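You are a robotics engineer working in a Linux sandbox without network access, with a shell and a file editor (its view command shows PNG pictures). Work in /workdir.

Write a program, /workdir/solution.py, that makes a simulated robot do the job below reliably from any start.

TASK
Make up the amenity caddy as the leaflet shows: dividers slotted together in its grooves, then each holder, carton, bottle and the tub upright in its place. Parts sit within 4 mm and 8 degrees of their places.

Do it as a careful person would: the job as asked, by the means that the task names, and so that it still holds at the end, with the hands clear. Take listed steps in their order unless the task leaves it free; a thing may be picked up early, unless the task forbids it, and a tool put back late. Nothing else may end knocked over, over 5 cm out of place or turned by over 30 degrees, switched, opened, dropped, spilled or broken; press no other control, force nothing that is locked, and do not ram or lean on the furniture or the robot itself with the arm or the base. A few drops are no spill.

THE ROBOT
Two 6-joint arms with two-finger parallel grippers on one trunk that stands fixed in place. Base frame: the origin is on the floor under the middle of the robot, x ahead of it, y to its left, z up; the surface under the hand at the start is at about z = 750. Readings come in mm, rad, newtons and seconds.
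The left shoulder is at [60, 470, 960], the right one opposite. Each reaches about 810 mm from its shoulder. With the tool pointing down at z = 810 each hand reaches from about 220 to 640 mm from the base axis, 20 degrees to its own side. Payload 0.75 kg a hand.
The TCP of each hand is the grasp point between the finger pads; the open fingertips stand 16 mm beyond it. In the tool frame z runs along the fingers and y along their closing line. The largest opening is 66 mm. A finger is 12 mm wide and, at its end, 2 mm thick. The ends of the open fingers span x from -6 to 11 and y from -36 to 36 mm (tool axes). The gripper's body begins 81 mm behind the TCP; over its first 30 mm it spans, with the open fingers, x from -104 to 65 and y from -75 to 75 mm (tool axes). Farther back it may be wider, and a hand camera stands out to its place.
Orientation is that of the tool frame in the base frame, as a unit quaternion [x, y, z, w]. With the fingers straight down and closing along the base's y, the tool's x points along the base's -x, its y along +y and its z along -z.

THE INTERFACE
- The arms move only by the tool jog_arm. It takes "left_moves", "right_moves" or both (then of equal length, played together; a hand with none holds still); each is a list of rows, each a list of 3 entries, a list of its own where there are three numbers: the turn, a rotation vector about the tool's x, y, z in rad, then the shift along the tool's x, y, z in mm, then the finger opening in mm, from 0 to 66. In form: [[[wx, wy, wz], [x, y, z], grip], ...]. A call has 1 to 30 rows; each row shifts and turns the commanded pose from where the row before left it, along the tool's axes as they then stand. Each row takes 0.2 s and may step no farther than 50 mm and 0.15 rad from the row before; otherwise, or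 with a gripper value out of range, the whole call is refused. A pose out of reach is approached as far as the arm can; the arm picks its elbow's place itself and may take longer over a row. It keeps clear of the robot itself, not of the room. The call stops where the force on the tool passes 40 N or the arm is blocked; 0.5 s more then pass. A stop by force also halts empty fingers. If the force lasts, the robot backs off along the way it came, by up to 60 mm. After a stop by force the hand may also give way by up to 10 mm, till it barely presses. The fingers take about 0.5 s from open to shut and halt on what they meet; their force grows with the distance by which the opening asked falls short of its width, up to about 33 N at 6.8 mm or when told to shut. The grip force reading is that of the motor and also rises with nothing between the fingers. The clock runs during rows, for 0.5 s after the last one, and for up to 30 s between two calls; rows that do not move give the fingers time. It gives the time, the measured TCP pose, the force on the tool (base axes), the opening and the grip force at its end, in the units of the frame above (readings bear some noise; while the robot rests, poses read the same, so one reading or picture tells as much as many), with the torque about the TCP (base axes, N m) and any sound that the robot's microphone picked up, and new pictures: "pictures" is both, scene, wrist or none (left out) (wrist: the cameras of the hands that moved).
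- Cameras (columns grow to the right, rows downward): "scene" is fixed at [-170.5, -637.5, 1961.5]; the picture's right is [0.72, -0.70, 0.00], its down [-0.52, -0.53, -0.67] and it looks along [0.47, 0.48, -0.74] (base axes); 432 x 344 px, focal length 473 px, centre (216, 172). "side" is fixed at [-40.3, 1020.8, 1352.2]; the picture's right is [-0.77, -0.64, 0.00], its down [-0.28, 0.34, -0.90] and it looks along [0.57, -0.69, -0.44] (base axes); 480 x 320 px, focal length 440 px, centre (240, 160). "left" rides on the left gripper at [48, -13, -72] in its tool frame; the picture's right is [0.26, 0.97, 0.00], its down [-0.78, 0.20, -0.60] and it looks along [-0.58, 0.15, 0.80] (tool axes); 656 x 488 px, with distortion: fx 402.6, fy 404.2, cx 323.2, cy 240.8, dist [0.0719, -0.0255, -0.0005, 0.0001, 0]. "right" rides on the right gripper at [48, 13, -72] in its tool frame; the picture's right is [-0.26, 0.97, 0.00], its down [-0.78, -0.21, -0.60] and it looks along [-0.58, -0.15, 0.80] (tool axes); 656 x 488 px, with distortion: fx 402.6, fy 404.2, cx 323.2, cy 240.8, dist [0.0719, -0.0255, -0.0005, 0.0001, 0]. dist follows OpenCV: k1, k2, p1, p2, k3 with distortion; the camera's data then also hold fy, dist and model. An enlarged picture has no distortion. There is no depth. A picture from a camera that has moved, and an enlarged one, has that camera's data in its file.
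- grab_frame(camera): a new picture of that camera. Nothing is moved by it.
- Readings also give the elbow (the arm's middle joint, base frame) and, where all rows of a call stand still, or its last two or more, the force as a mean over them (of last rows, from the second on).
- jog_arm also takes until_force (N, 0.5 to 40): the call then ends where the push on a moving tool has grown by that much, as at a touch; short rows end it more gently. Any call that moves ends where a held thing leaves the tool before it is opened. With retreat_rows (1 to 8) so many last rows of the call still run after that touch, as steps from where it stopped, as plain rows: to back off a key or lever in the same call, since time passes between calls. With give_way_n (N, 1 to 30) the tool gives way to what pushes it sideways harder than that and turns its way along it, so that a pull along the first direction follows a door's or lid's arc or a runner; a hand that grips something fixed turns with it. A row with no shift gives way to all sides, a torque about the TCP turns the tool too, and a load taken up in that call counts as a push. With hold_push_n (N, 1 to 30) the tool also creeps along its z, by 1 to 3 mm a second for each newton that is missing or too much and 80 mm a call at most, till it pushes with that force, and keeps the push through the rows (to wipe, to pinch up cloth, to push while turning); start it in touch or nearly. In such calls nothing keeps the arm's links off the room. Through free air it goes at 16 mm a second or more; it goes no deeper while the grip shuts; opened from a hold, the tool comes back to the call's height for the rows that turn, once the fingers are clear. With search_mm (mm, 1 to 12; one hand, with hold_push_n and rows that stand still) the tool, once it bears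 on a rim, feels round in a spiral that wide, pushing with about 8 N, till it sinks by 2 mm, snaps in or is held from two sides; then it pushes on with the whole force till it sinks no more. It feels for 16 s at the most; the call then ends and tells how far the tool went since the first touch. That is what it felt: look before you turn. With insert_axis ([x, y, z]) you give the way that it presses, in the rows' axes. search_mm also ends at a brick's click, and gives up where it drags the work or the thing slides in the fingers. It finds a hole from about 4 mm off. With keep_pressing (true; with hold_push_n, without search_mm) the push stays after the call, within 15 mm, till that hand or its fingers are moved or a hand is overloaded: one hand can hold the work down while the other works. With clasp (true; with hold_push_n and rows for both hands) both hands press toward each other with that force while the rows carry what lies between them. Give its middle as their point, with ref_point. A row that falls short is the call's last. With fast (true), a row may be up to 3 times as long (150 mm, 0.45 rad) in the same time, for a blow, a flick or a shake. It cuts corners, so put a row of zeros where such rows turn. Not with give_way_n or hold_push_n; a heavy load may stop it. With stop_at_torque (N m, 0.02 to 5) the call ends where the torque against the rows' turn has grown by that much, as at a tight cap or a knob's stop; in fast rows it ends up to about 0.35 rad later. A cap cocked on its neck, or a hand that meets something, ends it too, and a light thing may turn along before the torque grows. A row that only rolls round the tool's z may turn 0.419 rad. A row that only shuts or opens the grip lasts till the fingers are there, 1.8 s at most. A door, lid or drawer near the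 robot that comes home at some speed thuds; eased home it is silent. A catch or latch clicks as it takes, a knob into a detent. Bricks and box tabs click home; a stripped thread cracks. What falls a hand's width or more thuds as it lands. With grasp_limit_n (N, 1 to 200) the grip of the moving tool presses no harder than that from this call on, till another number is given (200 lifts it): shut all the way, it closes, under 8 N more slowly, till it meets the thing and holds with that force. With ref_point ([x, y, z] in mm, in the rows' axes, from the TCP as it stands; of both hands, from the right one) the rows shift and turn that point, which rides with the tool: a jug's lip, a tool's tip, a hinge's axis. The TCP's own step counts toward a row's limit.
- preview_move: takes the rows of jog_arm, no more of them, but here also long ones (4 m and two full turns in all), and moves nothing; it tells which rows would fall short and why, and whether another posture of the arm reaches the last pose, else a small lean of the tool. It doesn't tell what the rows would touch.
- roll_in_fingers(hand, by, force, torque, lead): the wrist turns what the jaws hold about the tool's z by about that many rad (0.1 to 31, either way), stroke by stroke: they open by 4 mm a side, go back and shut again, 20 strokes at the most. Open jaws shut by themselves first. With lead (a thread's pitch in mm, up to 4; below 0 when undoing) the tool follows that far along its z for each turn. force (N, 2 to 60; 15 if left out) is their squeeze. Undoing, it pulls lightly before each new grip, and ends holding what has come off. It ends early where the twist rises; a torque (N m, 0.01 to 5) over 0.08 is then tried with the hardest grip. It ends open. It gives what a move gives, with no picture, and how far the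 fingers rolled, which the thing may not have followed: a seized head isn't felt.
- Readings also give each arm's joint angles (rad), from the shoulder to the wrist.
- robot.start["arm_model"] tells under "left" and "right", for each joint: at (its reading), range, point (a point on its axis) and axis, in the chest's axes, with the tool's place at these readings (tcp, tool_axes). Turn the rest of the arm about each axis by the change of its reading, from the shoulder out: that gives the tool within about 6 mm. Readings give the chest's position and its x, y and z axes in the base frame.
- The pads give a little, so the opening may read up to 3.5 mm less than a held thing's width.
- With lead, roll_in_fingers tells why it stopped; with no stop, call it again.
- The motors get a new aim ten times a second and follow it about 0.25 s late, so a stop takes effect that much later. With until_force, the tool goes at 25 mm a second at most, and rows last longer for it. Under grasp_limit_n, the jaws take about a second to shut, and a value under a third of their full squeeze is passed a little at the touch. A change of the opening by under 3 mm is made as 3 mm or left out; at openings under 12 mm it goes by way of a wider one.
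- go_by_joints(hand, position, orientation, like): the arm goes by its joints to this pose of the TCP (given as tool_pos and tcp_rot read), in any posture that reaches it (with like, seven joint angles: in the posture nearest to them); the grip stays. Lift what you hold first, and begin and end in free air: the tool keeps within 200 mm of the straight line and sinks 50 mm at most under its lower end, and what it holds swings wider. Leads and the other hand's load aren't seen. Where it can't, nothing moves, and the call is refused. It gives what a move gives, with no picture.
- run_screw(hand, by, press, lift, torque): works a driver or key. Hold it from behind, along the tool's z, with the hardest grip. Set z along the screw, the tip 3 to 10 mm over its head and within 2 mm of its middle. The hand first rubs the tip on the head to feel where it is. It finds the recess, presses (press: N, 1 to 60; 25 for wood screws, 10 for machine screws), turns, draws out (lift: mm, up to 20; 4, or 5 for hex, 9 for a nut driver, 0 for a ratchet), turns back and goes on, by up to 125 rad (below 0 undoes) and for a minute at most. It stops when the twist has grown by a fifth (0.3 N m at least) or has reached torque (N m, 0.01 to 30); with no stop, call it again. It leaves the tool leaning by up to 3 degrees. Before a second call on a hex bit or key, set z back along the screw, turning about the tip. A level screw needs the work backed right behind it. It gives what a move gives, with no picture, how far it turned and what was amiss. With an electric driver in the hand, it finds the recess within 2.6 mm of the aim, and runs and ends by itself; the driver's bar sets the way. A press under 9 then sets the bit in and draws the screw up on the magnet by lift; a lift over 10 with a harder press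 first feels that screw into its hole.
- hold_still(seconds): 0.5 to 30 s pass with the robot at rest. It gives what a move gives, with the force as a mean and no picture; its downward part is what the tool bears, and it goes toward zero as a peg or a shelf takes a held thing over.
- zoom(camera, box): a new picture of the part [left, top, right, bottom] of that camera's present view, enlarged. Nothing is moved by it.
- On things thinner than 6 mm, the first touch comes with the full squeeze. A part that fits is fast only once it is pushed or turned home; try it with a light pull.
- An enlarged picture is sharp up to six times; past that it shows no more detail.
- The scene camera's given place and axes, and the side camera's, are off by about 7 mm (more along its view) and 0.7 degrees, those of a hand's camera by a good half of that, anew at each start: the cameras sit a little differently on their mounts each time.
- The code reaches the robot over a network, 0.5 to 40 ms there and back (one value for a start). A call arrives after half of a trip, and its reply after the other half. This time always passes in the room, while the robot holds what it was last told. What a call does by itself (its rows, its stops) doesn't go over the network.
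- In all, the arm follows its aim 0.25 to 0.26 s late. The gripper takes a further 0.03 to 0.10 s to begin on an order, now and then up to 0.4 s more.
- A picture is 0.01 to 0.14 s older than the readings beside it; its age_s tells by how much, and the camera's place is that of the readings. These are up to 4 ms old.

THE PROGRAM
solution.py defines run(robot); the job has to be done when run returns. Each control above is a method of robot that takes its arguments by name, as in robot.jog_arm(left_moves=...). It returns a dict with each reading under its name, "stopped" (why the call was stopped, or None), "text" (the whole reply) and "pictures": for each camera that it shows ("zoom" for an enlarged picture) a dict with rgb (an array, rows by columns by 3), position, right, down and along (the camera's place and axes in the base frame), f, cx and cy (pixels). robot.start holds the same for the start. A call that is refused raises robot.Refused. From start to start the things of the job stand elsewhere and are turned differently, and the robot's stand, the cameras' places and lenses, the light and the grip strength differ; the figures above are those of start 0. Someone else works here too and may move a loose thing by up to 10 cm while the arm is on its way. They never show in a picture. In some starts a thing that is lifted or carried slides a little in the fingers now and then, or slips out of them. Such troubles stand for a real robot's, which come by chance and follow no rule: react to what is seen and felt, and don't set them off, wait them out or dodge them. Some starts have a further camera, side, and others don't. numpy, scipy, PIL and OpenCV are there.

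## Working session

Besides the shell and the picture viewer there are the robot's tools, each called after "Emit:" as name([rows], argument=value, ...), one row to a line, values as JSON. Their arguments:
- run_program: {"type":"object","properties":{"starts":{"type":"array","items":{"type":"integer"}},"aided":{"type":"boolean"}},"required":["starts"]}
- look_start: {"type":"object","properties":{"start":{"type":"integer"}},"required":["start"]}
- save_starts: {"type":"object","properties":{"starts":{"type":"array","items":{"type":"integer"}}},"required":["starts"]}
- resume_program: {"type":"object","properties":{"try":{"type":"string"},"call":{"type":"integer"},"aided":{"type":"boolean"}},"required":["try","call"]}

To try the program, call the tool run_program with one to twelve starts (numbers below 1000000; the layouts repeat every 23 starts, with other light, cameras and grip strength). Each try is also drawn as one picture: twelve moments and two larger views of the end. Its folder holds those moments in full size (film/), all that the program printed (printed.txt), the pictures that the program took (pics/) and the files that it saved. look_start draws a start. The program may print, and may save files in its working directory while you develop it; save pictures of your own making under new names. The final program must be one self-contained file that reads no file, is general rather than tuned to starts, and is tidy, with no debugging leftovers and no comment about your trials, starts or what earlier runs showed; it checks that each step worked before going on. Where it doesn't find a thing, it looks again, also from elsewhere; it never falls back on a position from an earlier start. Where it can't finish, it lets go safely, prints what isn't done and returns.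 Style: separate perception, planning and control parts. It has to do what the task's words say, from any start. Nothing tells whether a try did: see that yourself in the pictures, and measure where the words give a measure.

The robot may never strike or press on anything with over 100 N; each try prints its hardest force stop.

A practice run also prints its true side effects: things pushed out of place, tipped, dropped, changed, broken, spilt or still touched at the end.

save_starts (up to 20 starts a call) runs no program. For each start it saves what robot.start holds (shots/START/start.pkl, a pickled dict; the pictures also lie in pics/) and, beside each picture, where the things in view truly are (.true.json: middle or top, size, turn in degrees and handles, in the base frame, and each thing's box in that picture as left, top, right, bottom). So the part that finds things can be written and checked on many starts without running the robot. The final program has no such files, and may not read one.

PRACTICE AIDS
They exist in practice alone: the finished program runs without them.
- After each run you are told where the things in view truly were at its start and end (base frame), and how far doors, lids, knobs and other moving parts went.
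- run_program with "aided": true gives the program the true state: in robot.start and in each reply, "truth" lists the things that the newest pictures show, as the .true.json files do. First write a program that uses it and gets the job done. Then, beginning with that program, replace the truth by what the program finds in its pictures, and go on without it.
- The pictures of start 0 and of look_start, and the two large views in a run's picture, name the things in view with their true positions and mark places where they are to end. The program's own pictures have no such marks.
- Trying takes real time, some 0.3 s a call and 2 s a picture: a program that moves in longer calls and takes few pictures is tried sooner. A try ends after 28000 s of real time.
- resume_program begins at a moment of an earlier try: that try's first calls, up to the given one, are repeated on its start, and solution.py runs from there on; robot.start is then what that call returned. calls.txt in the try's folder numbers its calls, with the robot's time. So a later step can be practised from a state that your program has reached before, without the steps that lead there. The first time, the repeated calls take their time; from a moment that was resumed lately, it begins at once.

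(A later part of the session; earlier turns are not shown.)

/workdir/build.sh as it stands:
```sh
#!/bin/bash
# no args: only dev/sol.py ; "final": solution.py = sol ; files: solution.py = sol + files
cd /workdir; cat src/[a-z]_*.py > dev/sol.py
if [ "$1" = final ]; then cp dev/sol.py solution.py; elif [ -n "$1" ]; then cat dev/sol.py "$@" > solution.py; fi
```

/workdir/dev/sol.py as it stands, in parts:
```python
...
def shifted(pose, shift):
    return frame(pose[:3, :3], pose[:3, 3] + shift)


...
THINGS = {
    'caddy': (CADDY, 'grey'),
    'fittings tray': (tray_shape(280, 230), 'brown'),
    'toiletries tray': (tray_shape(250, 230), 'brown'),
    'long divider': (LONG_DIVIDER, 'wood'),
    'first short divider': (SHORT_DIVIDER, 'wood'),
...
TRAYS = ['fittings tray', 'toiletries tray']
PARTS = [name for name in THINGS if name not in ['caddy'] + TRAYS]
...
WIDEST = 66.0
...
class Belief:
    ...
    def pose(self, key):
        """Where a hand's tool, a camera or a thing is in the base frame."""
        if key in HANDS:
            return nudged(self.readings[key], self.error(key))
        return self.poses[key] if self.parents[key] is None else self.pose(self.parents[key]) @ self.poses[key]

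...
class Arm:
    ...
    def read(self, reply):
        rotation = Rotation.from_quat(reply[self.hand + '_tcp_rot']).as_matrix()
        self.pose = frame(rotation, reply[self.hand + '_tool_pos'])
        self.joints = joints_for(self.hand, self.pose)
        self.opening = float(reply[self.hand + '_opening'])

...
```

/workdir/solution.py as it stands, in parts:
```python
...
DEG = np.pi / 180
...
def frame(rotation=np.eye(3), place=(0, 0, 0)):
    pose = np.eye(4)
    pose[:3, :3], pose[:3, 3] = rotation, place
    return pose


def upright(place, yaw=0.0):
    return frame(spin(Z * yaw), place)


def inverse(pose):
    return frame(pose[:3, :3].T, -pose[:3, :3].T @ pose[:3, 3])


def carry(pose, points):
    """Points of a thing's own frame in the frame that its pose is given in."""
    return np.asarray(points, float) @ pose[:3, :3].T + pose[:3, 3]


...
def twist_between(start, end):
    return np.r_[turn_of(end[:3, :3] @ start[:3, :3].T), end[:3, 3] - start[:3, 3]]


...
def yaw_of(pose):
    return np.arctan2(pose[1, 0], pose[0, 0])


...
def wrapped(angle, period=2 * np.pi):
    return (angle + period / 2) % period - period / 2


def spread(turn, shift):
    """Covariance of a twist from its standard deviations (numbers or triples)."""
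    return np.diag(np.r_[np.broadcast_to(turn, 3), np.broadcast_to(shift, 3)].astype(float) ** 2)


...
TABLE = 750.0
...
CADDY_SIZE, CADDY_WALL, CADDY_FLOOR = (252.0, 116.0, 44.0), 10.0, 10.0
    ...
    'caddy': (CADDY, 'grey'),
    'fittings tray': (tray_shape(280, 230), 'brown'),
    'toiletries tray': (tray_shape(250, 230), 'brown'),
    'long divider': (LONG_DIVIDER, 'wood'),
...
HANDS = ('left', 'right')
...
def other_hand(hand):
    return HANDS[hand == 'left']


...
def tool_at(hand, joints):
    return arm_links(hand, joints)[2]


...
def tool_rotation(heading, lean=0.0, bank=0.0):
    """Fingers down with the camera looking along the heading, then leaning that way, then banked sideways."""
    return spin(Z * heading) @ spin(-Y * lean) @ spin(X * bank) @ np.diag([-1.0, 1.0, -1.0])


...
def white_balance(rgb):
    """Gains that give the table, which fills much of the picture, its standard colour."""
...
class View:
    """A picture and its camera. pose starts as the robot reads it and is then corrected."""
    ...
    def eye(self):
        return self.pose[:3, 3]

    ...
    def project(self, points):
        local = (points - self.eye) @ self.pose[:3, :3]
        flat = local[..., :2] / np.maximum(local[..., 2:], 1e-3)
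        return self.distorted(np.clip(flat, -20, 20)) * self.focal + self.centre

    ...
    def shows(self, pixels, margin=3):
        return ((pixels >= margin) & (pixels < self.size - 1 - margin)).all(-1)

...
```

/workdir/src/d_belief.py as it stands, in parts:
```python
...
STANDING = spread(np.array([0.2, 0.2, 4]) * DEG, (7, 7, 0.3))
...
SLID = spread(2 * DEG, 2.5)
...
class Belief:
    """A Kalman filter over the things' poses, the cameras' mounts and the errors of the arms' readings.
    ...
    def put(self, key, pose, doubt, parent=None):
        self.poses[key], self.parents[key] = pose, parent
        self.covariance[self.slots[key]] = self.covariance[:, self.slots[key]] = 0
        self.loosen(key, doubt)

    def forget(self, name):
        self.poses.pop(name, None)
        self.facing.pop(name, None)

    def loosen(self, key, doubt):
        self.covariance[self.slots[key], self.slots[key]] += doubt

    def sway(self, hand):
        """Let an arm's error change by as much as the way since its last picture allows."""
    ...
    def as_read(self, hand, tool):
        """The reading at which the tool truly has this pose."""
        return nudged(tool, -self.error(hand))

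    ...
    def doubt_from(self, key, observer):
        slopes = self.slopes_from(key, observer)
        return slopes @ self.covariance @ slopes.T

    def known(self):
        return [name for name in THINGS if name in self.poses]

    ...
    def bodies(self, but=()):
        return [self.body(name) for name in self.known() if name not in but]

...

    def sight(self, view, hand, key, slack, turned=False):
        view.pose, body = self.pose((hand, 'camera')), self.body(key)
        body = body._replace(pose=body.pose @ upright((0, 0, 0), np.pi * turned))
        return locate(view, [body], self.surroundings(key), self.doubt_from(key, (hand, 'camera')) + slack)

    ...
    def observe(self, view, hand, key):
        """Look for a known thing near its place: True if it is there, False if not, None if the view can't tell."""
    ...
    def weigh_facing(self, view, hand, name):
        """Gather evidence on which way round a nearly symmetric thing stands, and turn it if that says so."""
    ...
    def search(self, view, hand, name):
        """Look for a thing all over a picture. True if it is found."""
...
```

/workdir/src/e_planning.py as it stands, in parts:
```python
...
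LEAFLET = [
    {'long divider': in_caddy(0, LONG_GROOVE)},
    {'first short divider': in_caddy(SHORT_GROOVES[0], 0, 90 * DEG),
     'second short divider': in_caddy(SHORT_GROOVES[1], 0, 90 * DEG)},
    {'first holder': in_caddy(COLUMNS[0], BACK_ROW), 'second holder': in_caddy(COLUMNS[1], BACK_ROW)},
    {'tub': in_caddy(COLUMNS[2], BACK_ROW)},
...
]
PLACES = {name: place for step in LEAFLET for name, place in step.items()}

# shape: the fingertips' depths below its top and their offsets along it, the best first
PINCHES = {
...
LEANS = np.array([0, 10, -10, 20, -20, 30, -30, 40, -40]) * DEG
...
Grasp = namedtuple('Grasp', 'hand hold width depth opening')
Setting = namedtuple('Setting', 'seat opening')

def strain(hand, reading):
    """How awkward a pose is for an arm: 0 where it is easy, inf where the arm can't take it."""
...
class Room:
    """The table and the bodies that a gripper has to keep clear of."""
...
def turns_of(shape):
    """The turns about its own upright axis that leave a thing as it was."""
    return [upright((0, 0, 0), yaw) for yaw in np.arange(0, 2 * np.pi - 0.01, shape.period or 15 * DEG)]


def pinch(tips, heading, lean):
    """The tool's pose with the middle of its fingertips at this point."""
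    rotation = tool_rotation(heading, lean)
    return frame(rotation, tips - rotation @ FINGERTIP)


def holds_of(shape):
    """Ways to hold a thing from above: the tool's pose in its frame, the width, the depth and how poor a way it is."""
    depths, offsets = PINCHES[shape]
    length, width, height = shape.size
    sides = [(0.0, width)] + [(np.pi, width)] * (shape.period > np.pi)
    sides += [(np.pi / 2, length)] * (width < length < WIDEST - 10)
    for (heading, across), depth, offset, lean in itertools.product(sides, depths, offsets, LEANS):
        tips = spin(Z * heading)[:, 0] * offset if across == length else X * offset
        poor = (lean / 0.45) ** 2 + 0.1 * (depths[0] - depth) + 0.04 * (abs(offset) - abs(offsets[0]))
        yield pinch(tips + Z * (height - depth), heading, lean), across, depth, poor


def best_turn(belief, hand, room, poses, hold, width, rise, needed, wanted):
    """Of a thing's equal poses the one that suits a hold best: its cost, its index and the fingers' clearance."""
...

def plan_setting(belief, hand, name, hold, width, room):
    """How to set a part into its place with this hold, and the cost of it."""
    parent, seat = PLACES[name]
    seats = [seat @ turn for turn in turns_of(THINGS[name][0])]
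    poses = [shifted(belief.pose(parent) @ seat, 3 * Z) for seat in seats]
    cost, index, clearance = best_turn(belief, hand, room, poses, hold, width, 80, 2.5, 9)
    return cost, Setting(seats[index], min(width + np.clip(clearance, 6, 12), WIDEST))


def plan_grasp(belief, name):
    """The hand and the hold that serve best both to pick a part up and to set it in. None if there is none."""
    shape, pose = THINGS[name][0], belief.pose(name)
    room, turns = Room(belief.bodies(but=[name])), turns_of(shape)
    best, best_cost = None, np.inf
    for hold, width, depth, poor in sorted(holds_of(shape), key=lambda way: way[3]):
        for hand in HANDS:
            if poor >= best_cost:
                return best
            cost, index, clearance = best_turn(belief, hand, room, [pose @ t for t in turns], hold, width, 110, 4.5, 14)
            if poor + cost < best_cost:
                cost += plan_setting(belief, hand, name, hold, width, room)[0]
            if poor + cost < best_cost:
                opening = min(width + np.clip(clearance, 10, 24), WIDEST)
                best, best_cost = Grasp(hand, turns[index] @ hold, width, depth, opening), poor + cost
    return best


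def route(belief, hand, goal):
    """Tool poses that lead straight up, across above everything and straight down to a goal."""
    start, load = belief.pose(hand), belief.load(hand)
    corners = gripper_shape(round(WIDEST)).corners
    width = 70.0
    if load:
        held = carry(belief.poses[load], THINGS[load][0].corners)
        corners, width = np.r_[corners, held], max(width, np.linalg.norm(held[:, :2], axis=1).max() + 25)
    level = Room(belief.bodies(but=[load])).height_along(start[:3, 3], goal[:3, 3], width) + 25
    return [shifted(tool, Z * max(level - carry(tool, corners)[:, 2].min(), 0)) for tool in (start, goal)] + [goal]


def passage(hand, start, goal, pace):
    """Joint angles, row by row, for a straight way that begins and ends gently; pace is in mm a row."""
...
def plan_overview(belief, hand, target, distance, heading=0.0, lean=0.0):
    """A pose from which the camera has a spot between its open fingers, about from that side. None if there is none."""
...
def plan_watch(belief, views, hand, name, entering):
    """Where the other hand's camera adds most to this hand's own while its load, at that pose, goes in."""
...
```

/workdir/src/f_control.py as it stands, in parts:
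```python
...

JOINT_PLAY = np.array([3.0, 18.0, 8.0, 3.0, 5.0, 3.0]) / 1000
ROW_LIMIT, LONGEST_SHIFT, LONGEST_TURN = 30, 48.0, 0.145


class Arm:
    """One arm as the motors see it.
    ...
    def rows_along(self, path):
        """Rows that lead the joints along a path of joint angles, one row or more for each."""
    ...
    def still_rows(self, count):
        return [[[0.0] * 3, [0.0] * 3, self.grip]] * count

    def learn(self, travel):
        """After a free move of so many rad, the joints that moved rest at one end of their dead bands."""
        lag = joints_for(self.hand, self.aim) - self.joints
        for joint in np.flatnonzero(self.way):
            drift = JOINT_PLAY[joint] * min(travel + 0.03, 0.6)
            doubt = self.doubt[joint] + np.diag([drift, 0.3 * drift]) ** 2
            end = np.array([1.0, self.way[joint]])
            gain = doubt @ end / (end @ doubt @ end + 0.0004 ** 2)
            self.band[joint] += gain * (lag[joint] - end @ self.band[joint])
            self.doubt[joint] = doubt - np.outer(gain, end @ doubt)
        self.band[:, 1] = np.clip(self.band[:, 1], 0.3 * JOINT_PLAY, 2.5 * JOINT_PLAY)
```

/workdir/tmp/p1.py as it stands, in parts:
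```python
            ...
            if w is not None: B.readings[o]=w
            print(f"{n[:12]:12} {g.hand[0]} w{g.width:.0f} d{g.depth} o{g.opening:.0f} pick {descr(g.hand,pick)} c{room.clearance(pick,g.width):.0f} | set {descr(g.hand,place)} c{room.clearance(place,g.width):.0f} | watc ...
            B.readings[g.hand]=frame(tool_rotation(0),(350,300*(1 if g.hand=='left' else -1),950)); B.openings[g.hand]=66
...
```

```bash
cd /workdir; sed -i 's/sides += \[(np.pi \/ 2, length)\] \* (width < length < WIDEST - 10)/sides += [(np.pi \/ 2, length)] if width < length < WIDEST - 10 else []/' src/e_planning.py; ./build.sh; OMP_NUM_THREADS=1 python3 tmp/p1.py 0 3 19
```

```text
== 0
long divider l w4 d16 o21 pick h-90 l10 s428 c17 | set h-96 l10 s503 c17 | watch h40 l30 s348 d261 0.0s 0.3s
first short  l w4 d16 o22 pick h-90 l0 s432 c18 | set h-6 l0 s521 c10 | watch h40 l30 s375 d261 0.0s 0.2s
second short l w4 d16 o20 pick h-90 l20 s347 c16 | set h-6 l20 s563 c6 | watch h120 l30 s396 d261 0.3s 0.3s
first holder l w53 d13 o66 pick h66 l0 s523 c30 | set h-96 l0 s493 c1 | watch h20 l30 s485 d321 0.1s 0.2s
second holde l w53 d13 o66 pick h-90 l10 s491 c28 | set h-96 l10 s533 c0 | watch h20 l30 s401 d261 0.1s 0.2s
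tub          r w52 d24 o66 pick h23 l0 s463 c18 | set h54 l0 s451 c13 | watch h-100 l30 s421 d321 0.0s 0.1s
soap         r w52 d20 o66 pick h1 l0 s490 c26 | set h-6 l0 s427 c8 | watch h-60 l30 s398 d261 0.0s 0.2s
shower cap   r w32 d15 o56 pick h91 l0 s429 c30 | set h84 l0 s499 c5 | watch h-80 l30 s296 d321 0.0s 0.1s
dental kit   r w32 d11 o56 pick h91 l20 s368 c30 | set h84 l20 s511 c7 | watch h-40 l30 s297 d261 0.1s 0.2s
shampoo      r w31 d32 o45 pick h1 l30 s420 c14 | set h69 l30 s508 c9 | watch h-140 l30 s504 d265 0.1s 0.2s
conditioner  r w31 d32 o44 pick h1 l20 s501 c13 | set h69 l20 s508 c10 | watch h-60 l30 s300 d265 0.1s 0.1s
shower gel   r w31 d32 o55 pick h16 l10 s478 c30 | set h54 l10 s500 c11 | watch h-40 l30 s361 d325 0.0s 0.1s
lotion       r w31 d32 o55 pick h16 l10 s507 c30 | set h54 l10 s464 c9 | watch h-60 l30 s343 d325 0.0s 0.1s
== 3
long divider l w4 d16 o19 pick h91 l10 s461 c15 | set h-90 l10 s514 c17 | watch h40 l30 s349 d261 0.0s 0.2s
first short  l w4 d16 o21 pick h-89 l-10 s384 c17 | set h180 l-10 s546 c13 | watch h40 l30 s309 d321 0.2s 0.3s
second short l w4 d16 o21 pick h-89 l-10 s461 c17 | set h180 l-10 s465 c13 | watch h40 l30 s388 d321 0.0s 0.2s
first holder l w53 d13 o66 pick h-98 l10 s485 c30 | set h-90 l10 s559 c0 | watch h40 l30 s278 d261 0.1s 0.3s
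second holde l w53 d13 o66 pick h-89 l10 s529 c28 | set h-90 l10 s488 c0 | watch h40 l30 s359 d261 0.1s 0.2s
tub          r w52 d24 o66 pick h-15 l20 s381 c17 | set h75 l20 s520 c12 | watch h-40 l30 s288 d261 0.1s 0.2s
soap         r w52 d11 o62 pick h132 l30 s511 c7 | set h-0 l30 s571 c5 | watch h-120 l30 s427 d261 0.3s 0.2s
shower cap   r w32 d15 o56 pick h90 l10 s407 c30 | set h90 l10 s517 c6 | watch h-0 l30 s521 d321 0.1s 0.2s
dental kit   r w32 d15 o56 pick h90 l0 s378 c30 | set h90 l0 s476 c6 | watch h-40 l30 s427 d321 0.0s 0.1s
shampoo      r w31 d32 o45 pick h60 l10 s492 c14 | set h60 l10 s399 c14 | watch h-60 l30 s387 d326 0.0s 0.1s
conditioner  r w31 d32 o44 pick h-0 l20 s498 c13 | set h-45 l20 s489 c8 | watch h-20 l30 s500 d326 0.1s 0.1s
shower gel   r w31 d32 o55 pick h15 l10 s469 c30 | set h60 l10 s475 c8 | watch h-60 l30 s311 d326 0.0s 0.1s
lotion       r w31 d32 o55 pick h30 l10 s502 c30 | set h90 l10 s513 c9 | watch h-40 l30 s335 d326 0.0s 0.1s
== 19
long divider l w4 d16 o21 pick h-90 l10 s453 c17 | set h-97 l10 s505 c17 | watch h60 l30 s297 d321 0.0s 0.2s
first short  l w4 d16 o22 pick h-90 l0 s409 c18 | set h-7 l0 s524 c10 | watch h40 l30 s391 d261 0.0s 0.2s
second short l w4 d16 o19 pick h90 l-30 s409 c15 | set h173 l-30 s547 c7 | watch h140 l30 s500 d261 0.3s 0.3s
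first holder l w53 d13 o66 pick h87 l0 s519 c30 | set h-97 l0 s498 c1 | watch h40 l30 s434 d261 0.1s 0.1s
second holde l w53 d13 o66 pick h-48 l10 s500 c30 | set h-97 l10 s536 c0 | watch h20 l30 s414 d261 0.1s 0.2s
tub          r w52 d24 o63 pick h30 l10 s511 c11 | set h53 l10 s436 c14 | watch h-120 l30 s512 d322 0.0s 0.1s
soap NONE
shower cap   r w32 d11 o55 pick h90 l20 s510 c23 | set h83 l20 s451 c7 | watch h-40 l30 s368 d262 0.1s 0.2s
dental kit   r w32 d11 o56 pick h90 l20 s452 c30 | set h83 l20 s533 c7 | watch h-40 l30 s289 d262 0.1s 0.2s
shampoo      r w31 d32 o42 pick h-15 l30 s547 c11 | set h68 l30 s530 c9 | watch h-140 l30 s522 d267 0.1s 0.1s
conditioner  r w31 d32 o43 pick h15 l40 s556 c12 | set h98 l40 s494 c14 | watch h-80 l30 s348 d217 0.1s 0.2s
shower gel   r w31 d32 o55 pick h30 l20 s523 c30 | set h53 l20 s485 c10 | watch h-80 l30 s352 d267 0.1s 0.1s
lotion       r w31 d32 o55 pick h38 l20 s516 c30 | set h53 l20 s449 c9 | watch h-60 l30 s340 d327 0.0s 0.1s
```

```bash
cd /workdir; python3 - <<'E'
p='/workdir/src/e_planning.py'; s=open(p).read()
i=s.index("def plan_setting("); j=s.index("def plan_grasp(")
s=s[:i]+'''def plan_setting(belief, hand, name, hold, width, room):
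    """How to set a part into its place with this hold, and the cost of it.

    Where the fingers have no room to follow it all the way down, they let it slide the last bit.
    """
    parent, seat = PLACES[name]
    seats = [seat @ turn for turn in turns_of(THINGS[name][0])]
    for short in (0,) if name in DIVIDERS else (0, 8, 16):
        poses = [shifted(belief.pose(parent) @ seat, Z * (short + 3)) for seat in seats]
        cost, index, clearance = best_turn(belief, hand, room, poses, hold, width, 80 - short, 2.5, 9)
        if np.isfinite(cost):
            break
    return cost + short / 2, Setting(seats[index], short, min(width + np.clip(clearance, 6, 12), WIDEST))


'''+s[j:]
s=s.replace("Setting = namedtuple('Setting', 'seat opening')","Setting = namedtuple('Setting', 'seat short opening')")
s=s.replace("PLACES = {name: place for step in LEAFLET for name, place in step.items()}\n","PLACES = {name: place for step in LEAFLET for name, place in step.items()}\nDIVIDERS = [*LEAFLET[0], *LEAFLET[1]]\n")
open(p,'w').write(s)
E
sed -i 's/c{room.clearance(place,g.width):.0f} | watch"/c{room.clearance(shifted(place,Z*st.short),g.width):.0f} sh{st.short} k{cost:.0f} | watch"/' tmp/p1.py
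./build.sh; OMP_NUM_THREADS=1 python3 tmp/p1.py $(seq 0 22) > tmp/p1.txt; grep -c . tmp/p1.txt; grep -E "NONE|False|sh8|sh16|s57|s58| c[3-7] \| set" tmp/p1.txt | head -40; grep soap tmp/p1.txt | cut -c1-100
```

```text
322
first holder l w53 d13 o66 pick h-98 l20 s485 c30 | set h-90 l20 s534 c6 sh8 k5 | watch h160 l30 s530 d261 0.1s 0.4s
soap         r w52 d11 o62 pick h132 l30 s511 c7 | set h-0 l30 s571 c5 sh0 k4 | watch h-120 l30 s427 d261 0.4s 0.2s
soap         r w32 d11 o45 pick h41 l20 s513 c13 | set h87 l20 s368 c3 sh16 k10 | watch h-60 l30 s389 d262 0.2s 0.2s
soap         r w32 d11 o43 pick h-6 l0 s467 c11 | set h91 l0 s443 c3 sh16 k10 | watch h-120 l30 s469 d322 0.9s 0.1s
first holder l w53 d13 o66 pick h91 l-30 s550 c14 | set h85 l-30 s424 c6 sh8 k4 | watch h40 l30 s444 d211 0.1s 0.5s
soap         r w52 d20 o66 pick h1 l10 s480 c20 | set h-5 l10 s422 c7 sh0 k0 | watch h-140 l30 s578 d322 0.0s 0.1s
soap         r w52 d20 o62 pick h21 l0 s494 c7 | set h5 l0 s445 c8 sh0 k0 | watch h-40 l30 s443 d261 0.5s 0.2s
soap         r w32 d11 o42 pick h50 l20 s550 c7 | set h83 l20 s378 c3 sh16 k10 | watch h-60 l30 s390 d262 0.1s 0.2s
soap         r w52 d20 o66 pick h1 l0 s490 c26 | set h-6 l0 s427 c8 sh0 k0 | watch h-60 l30 s398 d26
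soap         r w52 d20 o62 pick h24 l10 s480 c9 | set h-8 l10 s426 c7 sh0 k0 | watch h-140 l30 s547 
soap         r w52 d20 o62 pick h-18 l-10 s528 c9 | set h-177 l-10 s417 c7 sh0 k0 | watch h-40 l30 s
soap         r w52 d11 o62 pick h132 l30 s511 c7 | set h-0 l30 s571 c5 sh0 k4 | watch h-120 l30 s427
soap         r w32 d11 o45 pick h41 l20 s513 c13 | set h87 l20 s368 c3 sh16 k10 | watch h-60 l30 s38
soap         r w32 d11 o43 pick h-6 l0 s467 c11 | set h91 l0 s443 c3 sh16 k10 | watch h-120 l30 s469
soap         r w52 d20 o66 pick h1 l0 s511 c27 | set h6 l0 s466 c8 sh0 k0 | watch h-140 l30 s550 d32
soap         r w52 d20 o66 pick h-0 l10 s482 c25 | set h4 l10 s421 c7 sh0 k0 | watch h-120 l30 s470 
soap         r w52 d20 o65 pick h13 l10 s506 c13 | set h5 l10 s420 c7 sh0 k0 | watch h-120 l30 s472 
soap         r w52 d20 o66 pick h31 l10 s435 c15 | set h-6 l10 s423 c6 sh0 k0 | watch h-140 l30 s550
soap         r w52 d15 o62 pick h61 l10 s537 c10 | set h-9 l10 s437 c11 sh0 k0 | watch h-140 l30 s56
soap         r w52 d20 o66 pick h-2 l20 s499 c17 | set h-0 l20 s416 c5 sh0 k0 | watch h-120 l30 s482
soap         r w52 d20 o66 pick h-15 l30 s526 c17 | set h-7 l30 s416 c5 sh0 k1 | watch h-120 l30 s47
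soap         r w52 d20 o66 pick h13 l-10 s468 c15 | set h-4 l-10 s459 c7 sh0 k0 | watch h-40 l30 s43
soap         r w52 d20 o63 pick h143 l-10 s560 c11 | set h-3 l-10 s468 c7 sh0 k0 | watch h-20 l30 s5
soap         r w52 d15 o62 pick h68 l20 s537 c9 | set h-9 l20 s428 c10 sh0 k0 | watch h-120 l30 s469
soap         r w52 d20 o66 pick h1 l10 s480 c20 | set h-5 l10 s422 c7 sh0 k0 | watch h-140 l30 s578 
soap         r w52 d20 o66 pick h-0 l20 s531 c17 | set h-7 l20 s424 c5 sh0 k0 | watch h-120 l30 s472
soap         r w52 d20 o62 pick h21 l0 s494 c7 | set h5 l0 s445 c8 sh0 k0 | watch h-40 l30 s443 d261
soap         r w32 d11 o42 pick h50 l20 s550 c7 | set h83 l20 s378 c3 sh16 k10 | watch h-60 l30 s390
soap         r w52 d20 o66 pick h-14 l10 s503 c21 | set h-4 l10 s426 c7 sh0 k0 | watch h-140 l30 s55
soap         r w52 d20 o66 pick h2 l0 s509 c26 | set h-10 l0 s437 c8 sh0 k0 | watch h-60 l30 s383 d2
soap         r w52 d20 o66 pick h-0 l10 s482 c25 | set h-6 l10 s425 c7 sh0 k0 | watch h-140 l30 s550
```

```bash
cd /workdir; python3 - <<'E'
p='/workdir/src/f_control.py'; s=open(p).read()
s=s.replace("end @ doubt @ end + 0.0004 ** 2","end @ doubt @ end + TREMOR ** 2")
s=s.replace("JOINT_PLAY = np.array([3.0, 18.0, 8.0, 3.0, 5.0, 3.0]) / 1000\n","JOINT_PLAY, TREMOR = np.array([3.0, 18.0, 8.0, 3.0, 5.0, 3.0]) / 1000, 0.002\n")
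s=s.replace("ROW_LIMIT, LONGEST_SHIFT, LONGEST_TURN = 30, 48.0, 0.145\n","ROW_LIMIT, LONGEST_SHIFT, LONGEST_TURN = 30, 48.0, 0.145\nBRISK, GENTLE = 40.0, 10.0\n")
s+='''
    def lose_aim(self):
        """A call that was cut short leaves the aim near the tool, but it isn't told where."""
        self.aim, self.way = tool_at(self.hand, self.joints + self.band[:, 0]), np.zeros(6)
        self.doubt[:, 0, 0] += JOINT_PLAY ** 2


class Rig:
    """The robot as the job uses it: moves to true poses, grips, and looks that keep the belief up to date."""

    def __init__(self, robot):
        self.robot, pictures = robot, robot.start['pictures']
        self.arms = {hand: Arm(hand, robot.start) for hand in HANDS}
        self.gains = {hand: white_balance(pictures[hand]['rgb']) for hand in HANDS}
        self.views = {hand: View(pictures[hand], self.gains[hand]) for hand in HANDS}
        self.belief = Belief({hand: self.arms[hand].pose for hand in HANDS},
                             {hand: self.views[hand].pose for hand in HANDS})
        self.calibrations = dict.fromkeys(HANDS, 0)

    def note(self, reply):
        for hand, arm in self.arms.items():
            arm.read(reply)
            self.belief.readings[hand], self.belief.openings[hand] = arm.pose, round(2 * arm.opening) / 2

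    def send(self, rows, **options):
        """Play each hand's rows. False if the robot stopped them."""
        count = max(map(len, rows.values())) + 1
        rows = {hand: moves + self.arms[hand].still_rows(count - len(moves)) for hand, moves in rows.items()}
        for first in range(0, count, ROW_LIMIT):
            moves = {hand + '_moves': moves[first:first + ROW_LIMIT] for hand, moves in rows.items()}
            reply = self.robot.jog_arm(**moves, **options)
            self.note(reply)
            if reply['stopped']:
                for hand in rows:
                    self.arms[hand].lose_aim()
                return False
        return True

    def move(self, routes, pace=BRISK, free=True):
        """Lead each hand through its tool poses. free tells that nothing should be in touch at the end."""
        rows, before = {}, {hand: self.arms[hand].joints for hand in routes}
        for hand, tools in routes.items():
            poses = [self.arms[hand].pose] + [self.belief.as_read(hand, tool) for tool in tools]
            rows[hand] = self.arms[hand].rows_along(
                [joints for start, goal in zip(poses, poses[1:]) for joints in passage(hand, start, goal, pace)])
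        done = self.send(rows)
        for hand in routes if done and free else ():
            self.arms[hand].learn(np.abs(self.arms[hand].joints - before[hand]).max())
        return done

    def travel(self, goals):
        """Take hands to their goals over the top of everything."""
        return self.move({hand: route(self.belief, hand, goal) for hand, goal in goals.items()})

    def miss(self, hand, tool):
        return self.belief.pose(hand)[:3, 3] - tool[:3, 3]

    def settle(self, hand, tool, tolerance, tries=3):
        """Go to a pose nearby and correct until the tool rests within the tolerance of it."""
        for _ in range(tries):
            if np.linalg.norm(self.miss(hand, tool) * (1, 1, 0.5)) < tolerance:
                return True
            self.move({hand: [tool]}, GENTLE)
        return np.linalg.norm(self.miss(hand, tool) * (1, 1, 0.5)) < tolerance

    def relax(self, hand):
        """Stop pushing on whatever the hand touches."""
        self.send({hand: self.arms[hand].rows_along([self.arms[hand].joints])})

    def grip(self, hand, opening):
        """Open or shut the fingers; gives the opening that they come to."""
        arm = self.arms[hand]
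        arm.grip = float(opening)
        self.send({hand: arm.still_rows(1)})
        return arm.opening

    def look(self, hand, first=()):
        """Take a picture and check the things in it. Gives for each whether it is where it was thought to be."""
        reply, belief = self.robot.grab_frame(camera=hand), self.belief
        self.note(reply)
        view = self.views[hand] = View(reply['pictures'][hand], self.gains[hand])
        belief.sway(hand)
        if self.calibrations[hand] < 4 and belief.openings[hand] > WIDEST - 3:
            self.calibrations[hand] += bool(belief.observe(view, hand, hand))
        names = [*first] + [name for name in belief.in_view(view, hand) if name not in first]
        return {name: belief.observe(view, hand, name) for name in names}
'''
open(p,'w').write(s)
p='/workdir/src/d_belief.py'; s=open(p).read()
s=s.replace('''    def sight(self, view''','''    def in_view(self, view, hand):
        """The known things whose middles lie well inside a picture and near enough to be measured."""
        view.pose = self.pose((hand, 'camera'))
        middles = {name: carry(self.pose(name), THINGS[name][0].centre) for name in self.known()}
        return [name for name, middle in middles.items()
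                if view.shows(view.project(middle), 25) and 0 < (middle - view.eye) @ view.pose[:3, 2] < 600]

    def sight(self, view''')
open(p,'w').write(s)
p='/workdir/src/e_planning.py'; s=open(p).read()
s=s.replace('''def route(belief''','''def plan_haul(belief, goal):
    """A grasp on the wall that leads when the empty caddy is dragged to a goal. None if there is none."""
    pose, room = belief.pose('caddy'), Room(belief.bodies(but=['caddy']))
    way = (goal[:3, 3] - pose[:3, 3]) @ pose[:3, :3]
    axis, depth = np.abs(way[:2]).argmax(), 22
    tips = np.eye(3)[axis] * np.sign(way[axis]) * (CADDY_SIZE[axis] - CADDY_WALL) / 2 + Z * (CADDY_SIZE[2] - depth)
    best, best_cost = None, np.inf
    for hand, turn, lean in itertools.product(HANDS, (0, np.pi), LEANS):
        hold = pinch(tips, turn + np.pi / 2 * (axis == 0), lean)
        tools = [shifted(place @ hold, Z * z) for place in (pose, goal) for z in (0, 70)]
        cost = (lean / 0.45) ** 2 + max(strain(hand, belief.as_read(hand, tool)) for tool in tools)
        if cost < best_cost and min(room.clearance(tool, 36) for tool in tools) > 5:
            best, best_cost = Grasp(hand, hold, CADDY_WALL, depth, 34.0), cost
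    return best


def route(belief''')
open(p,'w').write(s)
E
cat > src/g_job.py <<'E'


# ======================================================================================
# The job
# ======================================================================================

FITTINGS = [name for step in LEAFLET[:3] for name in step]
STOCK = {'left': ['fittings tray'] + FITTINGS,
         'right': ['toiletries tray'] + [name for name in PARTS if name not in FITTINGS]}
SIDES = {'left': 1, 'right': -1}
RESTS = {hand: frame(tool_rotation(-20 * DEG * side), (330, 330 * side, 980)) for hand, side in SIDES.items()}


class Stuck(Exception):
    """The job can't go on."""


class Job:
    def __init__(self, robot):
        self.rig = Rig(robot)
        self.belief = self.rig.belief
        self.last_seen, self.done = {}, []

    # ---- finding things

    def inspect(self, hand, spot, distance, wanted=(), heading=0.0, lean=0.0):
        """Look at a spot of the table from above, and search the picture for wanted things that aren't known."""
        tool = plan_overview(self.belief, hand, np.array([*spot[:2], TABLE + 30]), distance, heading, lean)
        if tool is None:
            return {}
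        self.rig.arms[hand].grip = WIDEST
        self.rig.travel({hand: tool})
        seen, belief = self.rig.look(hand), self.belief
        for name in wanted:
            if seen.get(name) is False:
                belief.forget(name)
        for name in wanted:
            if name not in belief.poses:
                seen[name] = belief.search(self.rig.views[hand], hand, name)
            elif seen.get(name) and name in belief.facing:
                belief.weigh_facing(self.rig.views[hand], hand, name)
            if seen.get(name):
                self.last_seen[name] = belief.pose(name)[:3, 3]
        return seen

    def survey(self):
        """Find the caddy, the trays and all parts."""
        self.rig.move({hand: [RESTS[hand]] for hand in HANDS})
        for hand, side in SIDES.items():
            self.inspect(hand, (500, 40 + 290 * side), 520, STOCK[hand])
            found = [self.last_seen[name] for name in STOCK[hand] if name in self.last_seen]
            if found:
                self.inspect(hand, np.mean(found, axis=0), 400, STOCK[hand])
            self.inspect(hand, self.last_seen.get('caddy', (520, 40)), 400, ['caddy'], -30 * DEG * side, 10 * DEG)
            self.rig.travel({hand: RESTS[hand]})
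        missing = [name for name in THINGS if name not in self.belief.poses]
        if missing:
            raise Stuck('did not find ' + ', '.join(missing))

    # ---- taking hold

    def take_hold(self, name, grasp):
        """Close a hand on a thing, after looking at it on the way down. True if the fingers have it."""
        rig, belief, hand = self.rig, self.belief, grasp.hand

        def over(height):
            return shifted(belief.pose(name) @ grasp.hold, Z * height)

        planned = belief.pose(name)
        rig.arms[hand].grip = WIDEST
        rig.travel({hand: over(grasp.depth + 50)})
        if not rig.look(hand, [name])[name] or np.linalg.norm(belief.pose(name)[:3, 3] - planned[:3, 3]) > 8:
            return False
        rig.arms[hand].grip = grasp.opening
        rig.move({hand: [over(grasp.depth + 8)]}, 2 * GENTLE)
        if rig.look(hand, [name])[name] is False:
            return False
        rig.settle(hand, over(grasp.depth + 6), 1.2)
        rig.move({hand: [over(0)]}, GENTLE, free=False)
        if np.linalg.norm(rig.miss(hand, over(0))) > 6:
            return False
        rig.settle(hand, over(0), 1.2, 2)
        held = inverse(belief.pose(hand)) @ belief.pose(name)
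        if not grasp.width - 4.5 < rig.grip(hand, 0) < grasp.width + 2:
            rig.grip(hand, grasp.opening)
            return False
        if name in PARTS:
            held = shifted(inverse(grasp.hold), (held - inverse(grasp.hold))[:3, 3] * (1, 0, 1))
            belief.put(name, held, spread(1.5 * DEG, 1.5), hand)
        return True

    def rise(self, hand, height, pace=2 * GENTLE):
        self.rig.move({hand: [shifted(self.belief.pose(hand), Z * height)]}, pace)

    # ---- moving the caddy

    def haul(self, place):
        """Drag the empty caddy by its leading wall to a place, squaring it up on the way."""
        rig, belief = self.rig, self.belief
        pose = belief.pose('caddy')
        goal = upright((*place, TABLE), yaw_of(pose) - wrapped(yaw_of(pose), np.pi / 2))
        grasp = plan_haul(belief, goal)
        if grasp is None:
            raise Stuck('no hand reaches the caddy')
        hand = grasp.hand
        if self.take_hold('caddy', grasp):
            rig.move({hand: [goal @ grasp.hold]}, 1.5 * GENTLE, free=False)
            rig.relax(hand)
            end = belief.pose(hand) @ inverse(grasp.hold)
            belief.put('caddy', upright((*end[:2, 3], TABLE), yaw_of(end)), STANDING)
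            rig.grip(hand, grasp.opening)
        self.rise(hand, 50)
        self.inspect(hand, belief.pose('caddy')[:3, 3], 330, ['caddy'], -50 * DEG * SIDES[hand])
        rig.travel({hand: RESTS[hand]})

    def draw_caddy_near(self):
        """Bring the caddy in front of the trays and between the arms, where both reach all of it."""
        belief = self.belief
        front = min(carry(belief.pose(name), THINGS[name][0].corners)[:, 0].min() for name in TRAYS)
        near = min(front - CADDY_SIZE[1] / 2 - 14, 310)
        for _ in range(5):
            x, y = belief.pose('caddy')[:2, 3]
            if x > near + 8:
                self.haul((near - 4, y))
            elif abs(y) > 30:
                self.haul((min(x, near - 4), 0))
            else:
                return
        raise Stuck('could not draw the caddy near')

    # ---- filling the caddy

    def fetch(self, name):
        """Pick a part up. Gives the grasp."""
        rig, belief = self.rig, self.belief
        for _ in range(4):
            grasp = plan_grasp(belief, name) if name in belief.poses else None
            if grasp and self.take_hold(name, grasp):
                self.rise(grasp.hand, 25, GENTLE)
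                if rig.arms[grasp.hand].opening > grasp.width - 4.5:
                    return grasp
            hand = grasp.hand if grasp else HANDS[name in STOCK['right']]
            self.inspect(hand, self.last_seen[name], 400, [n for n in STOCK[hand] if n not in self.done])
        raise Stuck('could not pick up the ' + name)

    def watch(self, hand, name):
        parent = PLACES[name][0]
        return [self.rig.look(who, dict.fromkeys(['caddy', parent, name])) for who in (other_hand(hand), hand)]

    def set_in(self, name, grasp):
        rig, belief, hand, parent = self.rig, self.belief, grasp.hand, PLACES[name][0]
        setting = plan_setting(belief, hand, name, grasp.hold, grasp.width, Room(belief.bodies(but=[name])))[1]
        mouth = THINGS[parent][0].size[2] - setting.seat[2, 3]

        def above(height):
            return shifted(belief.pose(parent) @ setting.seat, Z * height)

        def tool(height, aside=np.zeros(3)):
            return shifted(above(height), aside) @ inverse(belief.poses[name])

        def height():
            return belief.pose(name)[2, 3] - above(0)[2, 3]

        viewpoint = plan_watch(belief, rig.views, hand, name, above(mouth + 4))
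        ways = {hand: route(belief, hand, tool(mouth))[:2]}
        if viewpoint is not None:
            rig.travel({other_hand(hand): viewpoint})
        rig.move(ways)
        self.watch(hand, name)
        rig.move({hand: [tool(height()), tool(mouth + 5)]}, 1.5 * GENTLE)
        self.watch(hand, name)
        self.enter(hand, name, tool, height, mouth)
        for _ in range(8):
            if height() < setting.short + 1.5:
                break
            rig.move({hand: [tool(max(height() - 14, setting.short - 3))]}, GENTLE / 2, free=False)
        rig.relax(hand)
        self.watch(hand, name)
        rig.grip(hand, max(setting.opening, 14))
        belief.put(name, PLACES[name][1], spread(0.7 * DEG, 1), parent)
        self.rise(hand, grasp.depth + 30)
        self.watch(hand, name)

    def enter(self, hand, name, tool, height, mouth):
        rig = self.rig
        for attempt in range(12):
            rig.settle(hand, tool(mouth + 2.5), 0.5)
            rig.move({hand: [tool(mouth - 6)]}, GENTLE / 2, free=False)
            if height() < mouth - 3:
                return
            rig.move({hand: [tool(mouth + 3)]}, GENTLE)
            if attempt % 2:
                self.belief.loosen(name, SLID / 16)
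                self.watch(hand, name)
        raise Stuck('the ' + name + ' does not go in')

    def fill(self):
        for step in LEAFLET:
            for name in step:
                grasp = self.fetch(name)
                self.set_in(name, grasp)
                self.done.append(name)


def run(robot):
    job = Job(robot)
    try:
        job.survey()
        job.draw_caddy_near()
        job.fill()
    except Stuck as trouble:
        print('Not done:', trouble)
E
cat > dev/log.py <<'E'

# ---------------- dev logging ----------------
import pickle, time, copy, traceback, sys
np.set_printoptions(precision=1, suppress=True, linewidth=200)
LOG=[]; TXT=[]; ST=dict(call=0,t=0,pic=0,last=[],F={})
def say(*a): TXT.append(f"[{ST['call']} {ST['t']:.0f}s] "+' '.join(str(x) for x in a))
class Spy:
    def __init__(s,robot): s._r=robot; s.start=robot.start; s.Refused=robot.Refused
    def __getattr__(s,k):
        f=getattr(s._r,k)
        def g(**kw):
            r=f(**kw); ST['call']+=1; ST['t']=r.get('time_s',ST['t']); ST['reply']=r
            if r.get('stopped'): say('STOPPED',r['stopped'])
            if r.get('pictures'): ST['pic']+=1
            x=[l for l in r['text'].split('\n') if l and not l.startswith(('time_s','left_','right_','chest'))]
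            if x and k!='grab_frame': say('TEXT',' | '.join(x)[:300])
            LOG.append(('call',ST['call'],k,kw,{a:b for a,b in r.items() if a not in('pictures','text')}))
            return r
        return g
def wrap(cls,name,before=None,after=None):
    f=getattr(cls,name)
    def g(self,*a,**k):
        if before: before(self,*a,**k)
        r=f(self,*a,**k)
        if after: after(self,r,*a,**k)
        return r
    setattr(cls,name,g)
def short(n): return n if n in HANDS else ''.join(w[:2] for w in n.split()) if ' ' in n else n[:5]
def snap(b):
    c=copy.copy(b); d={k:copy.deepcopy(v) for k,v in c.__dict__.items()}; d['covariance']=d['covariance'].astype('f4'); return d
def _sight(b,r,view,hand,key,*a,**k): ST['sight']=r
wrap(Belief,'sight',after=_sight)
def _obs(b,r,view,hand,key):
    s=ST['sight']; ST['last'].append(f"{short(key)}{'+' if r else '?' if r is None else '!'}"+(f"{s.quality*100:.0f}/{s.count:.0f}" if s else '')+(f"~{np.linalg.norm(s.twist[3:]):.0f}" if r and np.linalg.norm(s.twist[3:])>2 else ''))
wrap(Belief,'observe',after=_obs)
def _lk0(rig,hand,*a): ST['last']=[]; ST['pre']=snap(rig.belief)
def _lk(rig,r,hand,*a):
    say('look',hand[0],' '.join(ST['last'])); LOG.append(('look',ST['call'],hand,ST['pre'],snap(rig.belief),rig.gains[hand]))
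wrap(Rig,'look',_lk0,_lk)
def _se(b,r,view,hand,name):
    say('search',short(name),r,*((b.pose(name)[:3,3],f"{yaw_of(b.pose(name))/DEG:.0f}",f"f{b.facing.get(name,0):.0f}") if r else ()))
wrap(Belief,'search',after=_se)
def _mv(rig,r,routes,pace=0,free=True):
    for h,t in routes.items():
        m=twist_between(t[-1],rig.belief.pose(h))
        say(' mv',h[0],t[-1][:3,3],'miss',m[3:],m[:3]/DEG,'F',np.array(ST['reply'][h+'_force']),'' if free else 'C')
wrap(Rig,'move',after=_mv)
wrap(Rig,'grip',after=lambda rig,r,h,o: say(' grip',h[0],o,'->',r,ST['reply'][h+'_grasp_force']))
def rel(b,name):
    par,seat=PLACES[name]; p=inverse(b.pose(par)@seat)@b.pose(name); per=THINGS[name][0].period
    z=p[:3,2]; d=b.doubt_from(name,par)
    return f"{p[:3,3]} tilt {np.array([-z[1],z[0]])/DEG} yaw {wrapped(yaw_of(p),per)/DEG if per else 0:.2f} sd {np.sqrt(np.diag(d)[3:]).round(2).tolist()}"
wrap(Job,'watch',after=lambda j,r,h,n: say('  rel',short(n),rel(j.belief,n)))
for _n in [k for k,v in Job.__dict__.items() if callable(v) and k not in('__init__','watch','rise')]:
    wrap(Job,_n,(lambda n: lambda j,*a,**k: say('##',n,*[x for x in a if isinstance(x,(str,tuple)) and not hasattr(x,'_fields')]))(_n))
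_run=run
def run(robot):
    t=time.time()
    try: _run(Spy(robot))
    except BaseException: say(traceback.format_exc()); print(traceback.format_exc()[-1500:])
    print(f"calls {ST['call']} pics {ST['pic']} sim {ST['t']:.0f}s real {time.time()-t:.0f}s cpu {time.process_time():.0f}s")
    open('log.txt','w').write('\n'.join(TXT)+'\n'); pickle.dump(LOG,open('log.pkl','wb'))
E
cat > dev/x3.py <<'E'

del LEAFLET[1:]
E
./build.sh dev/log.py dev/x3.py; python3 -c "import ast;ast.parse(open('solution.py').read())"
```

```text
(no output)
```

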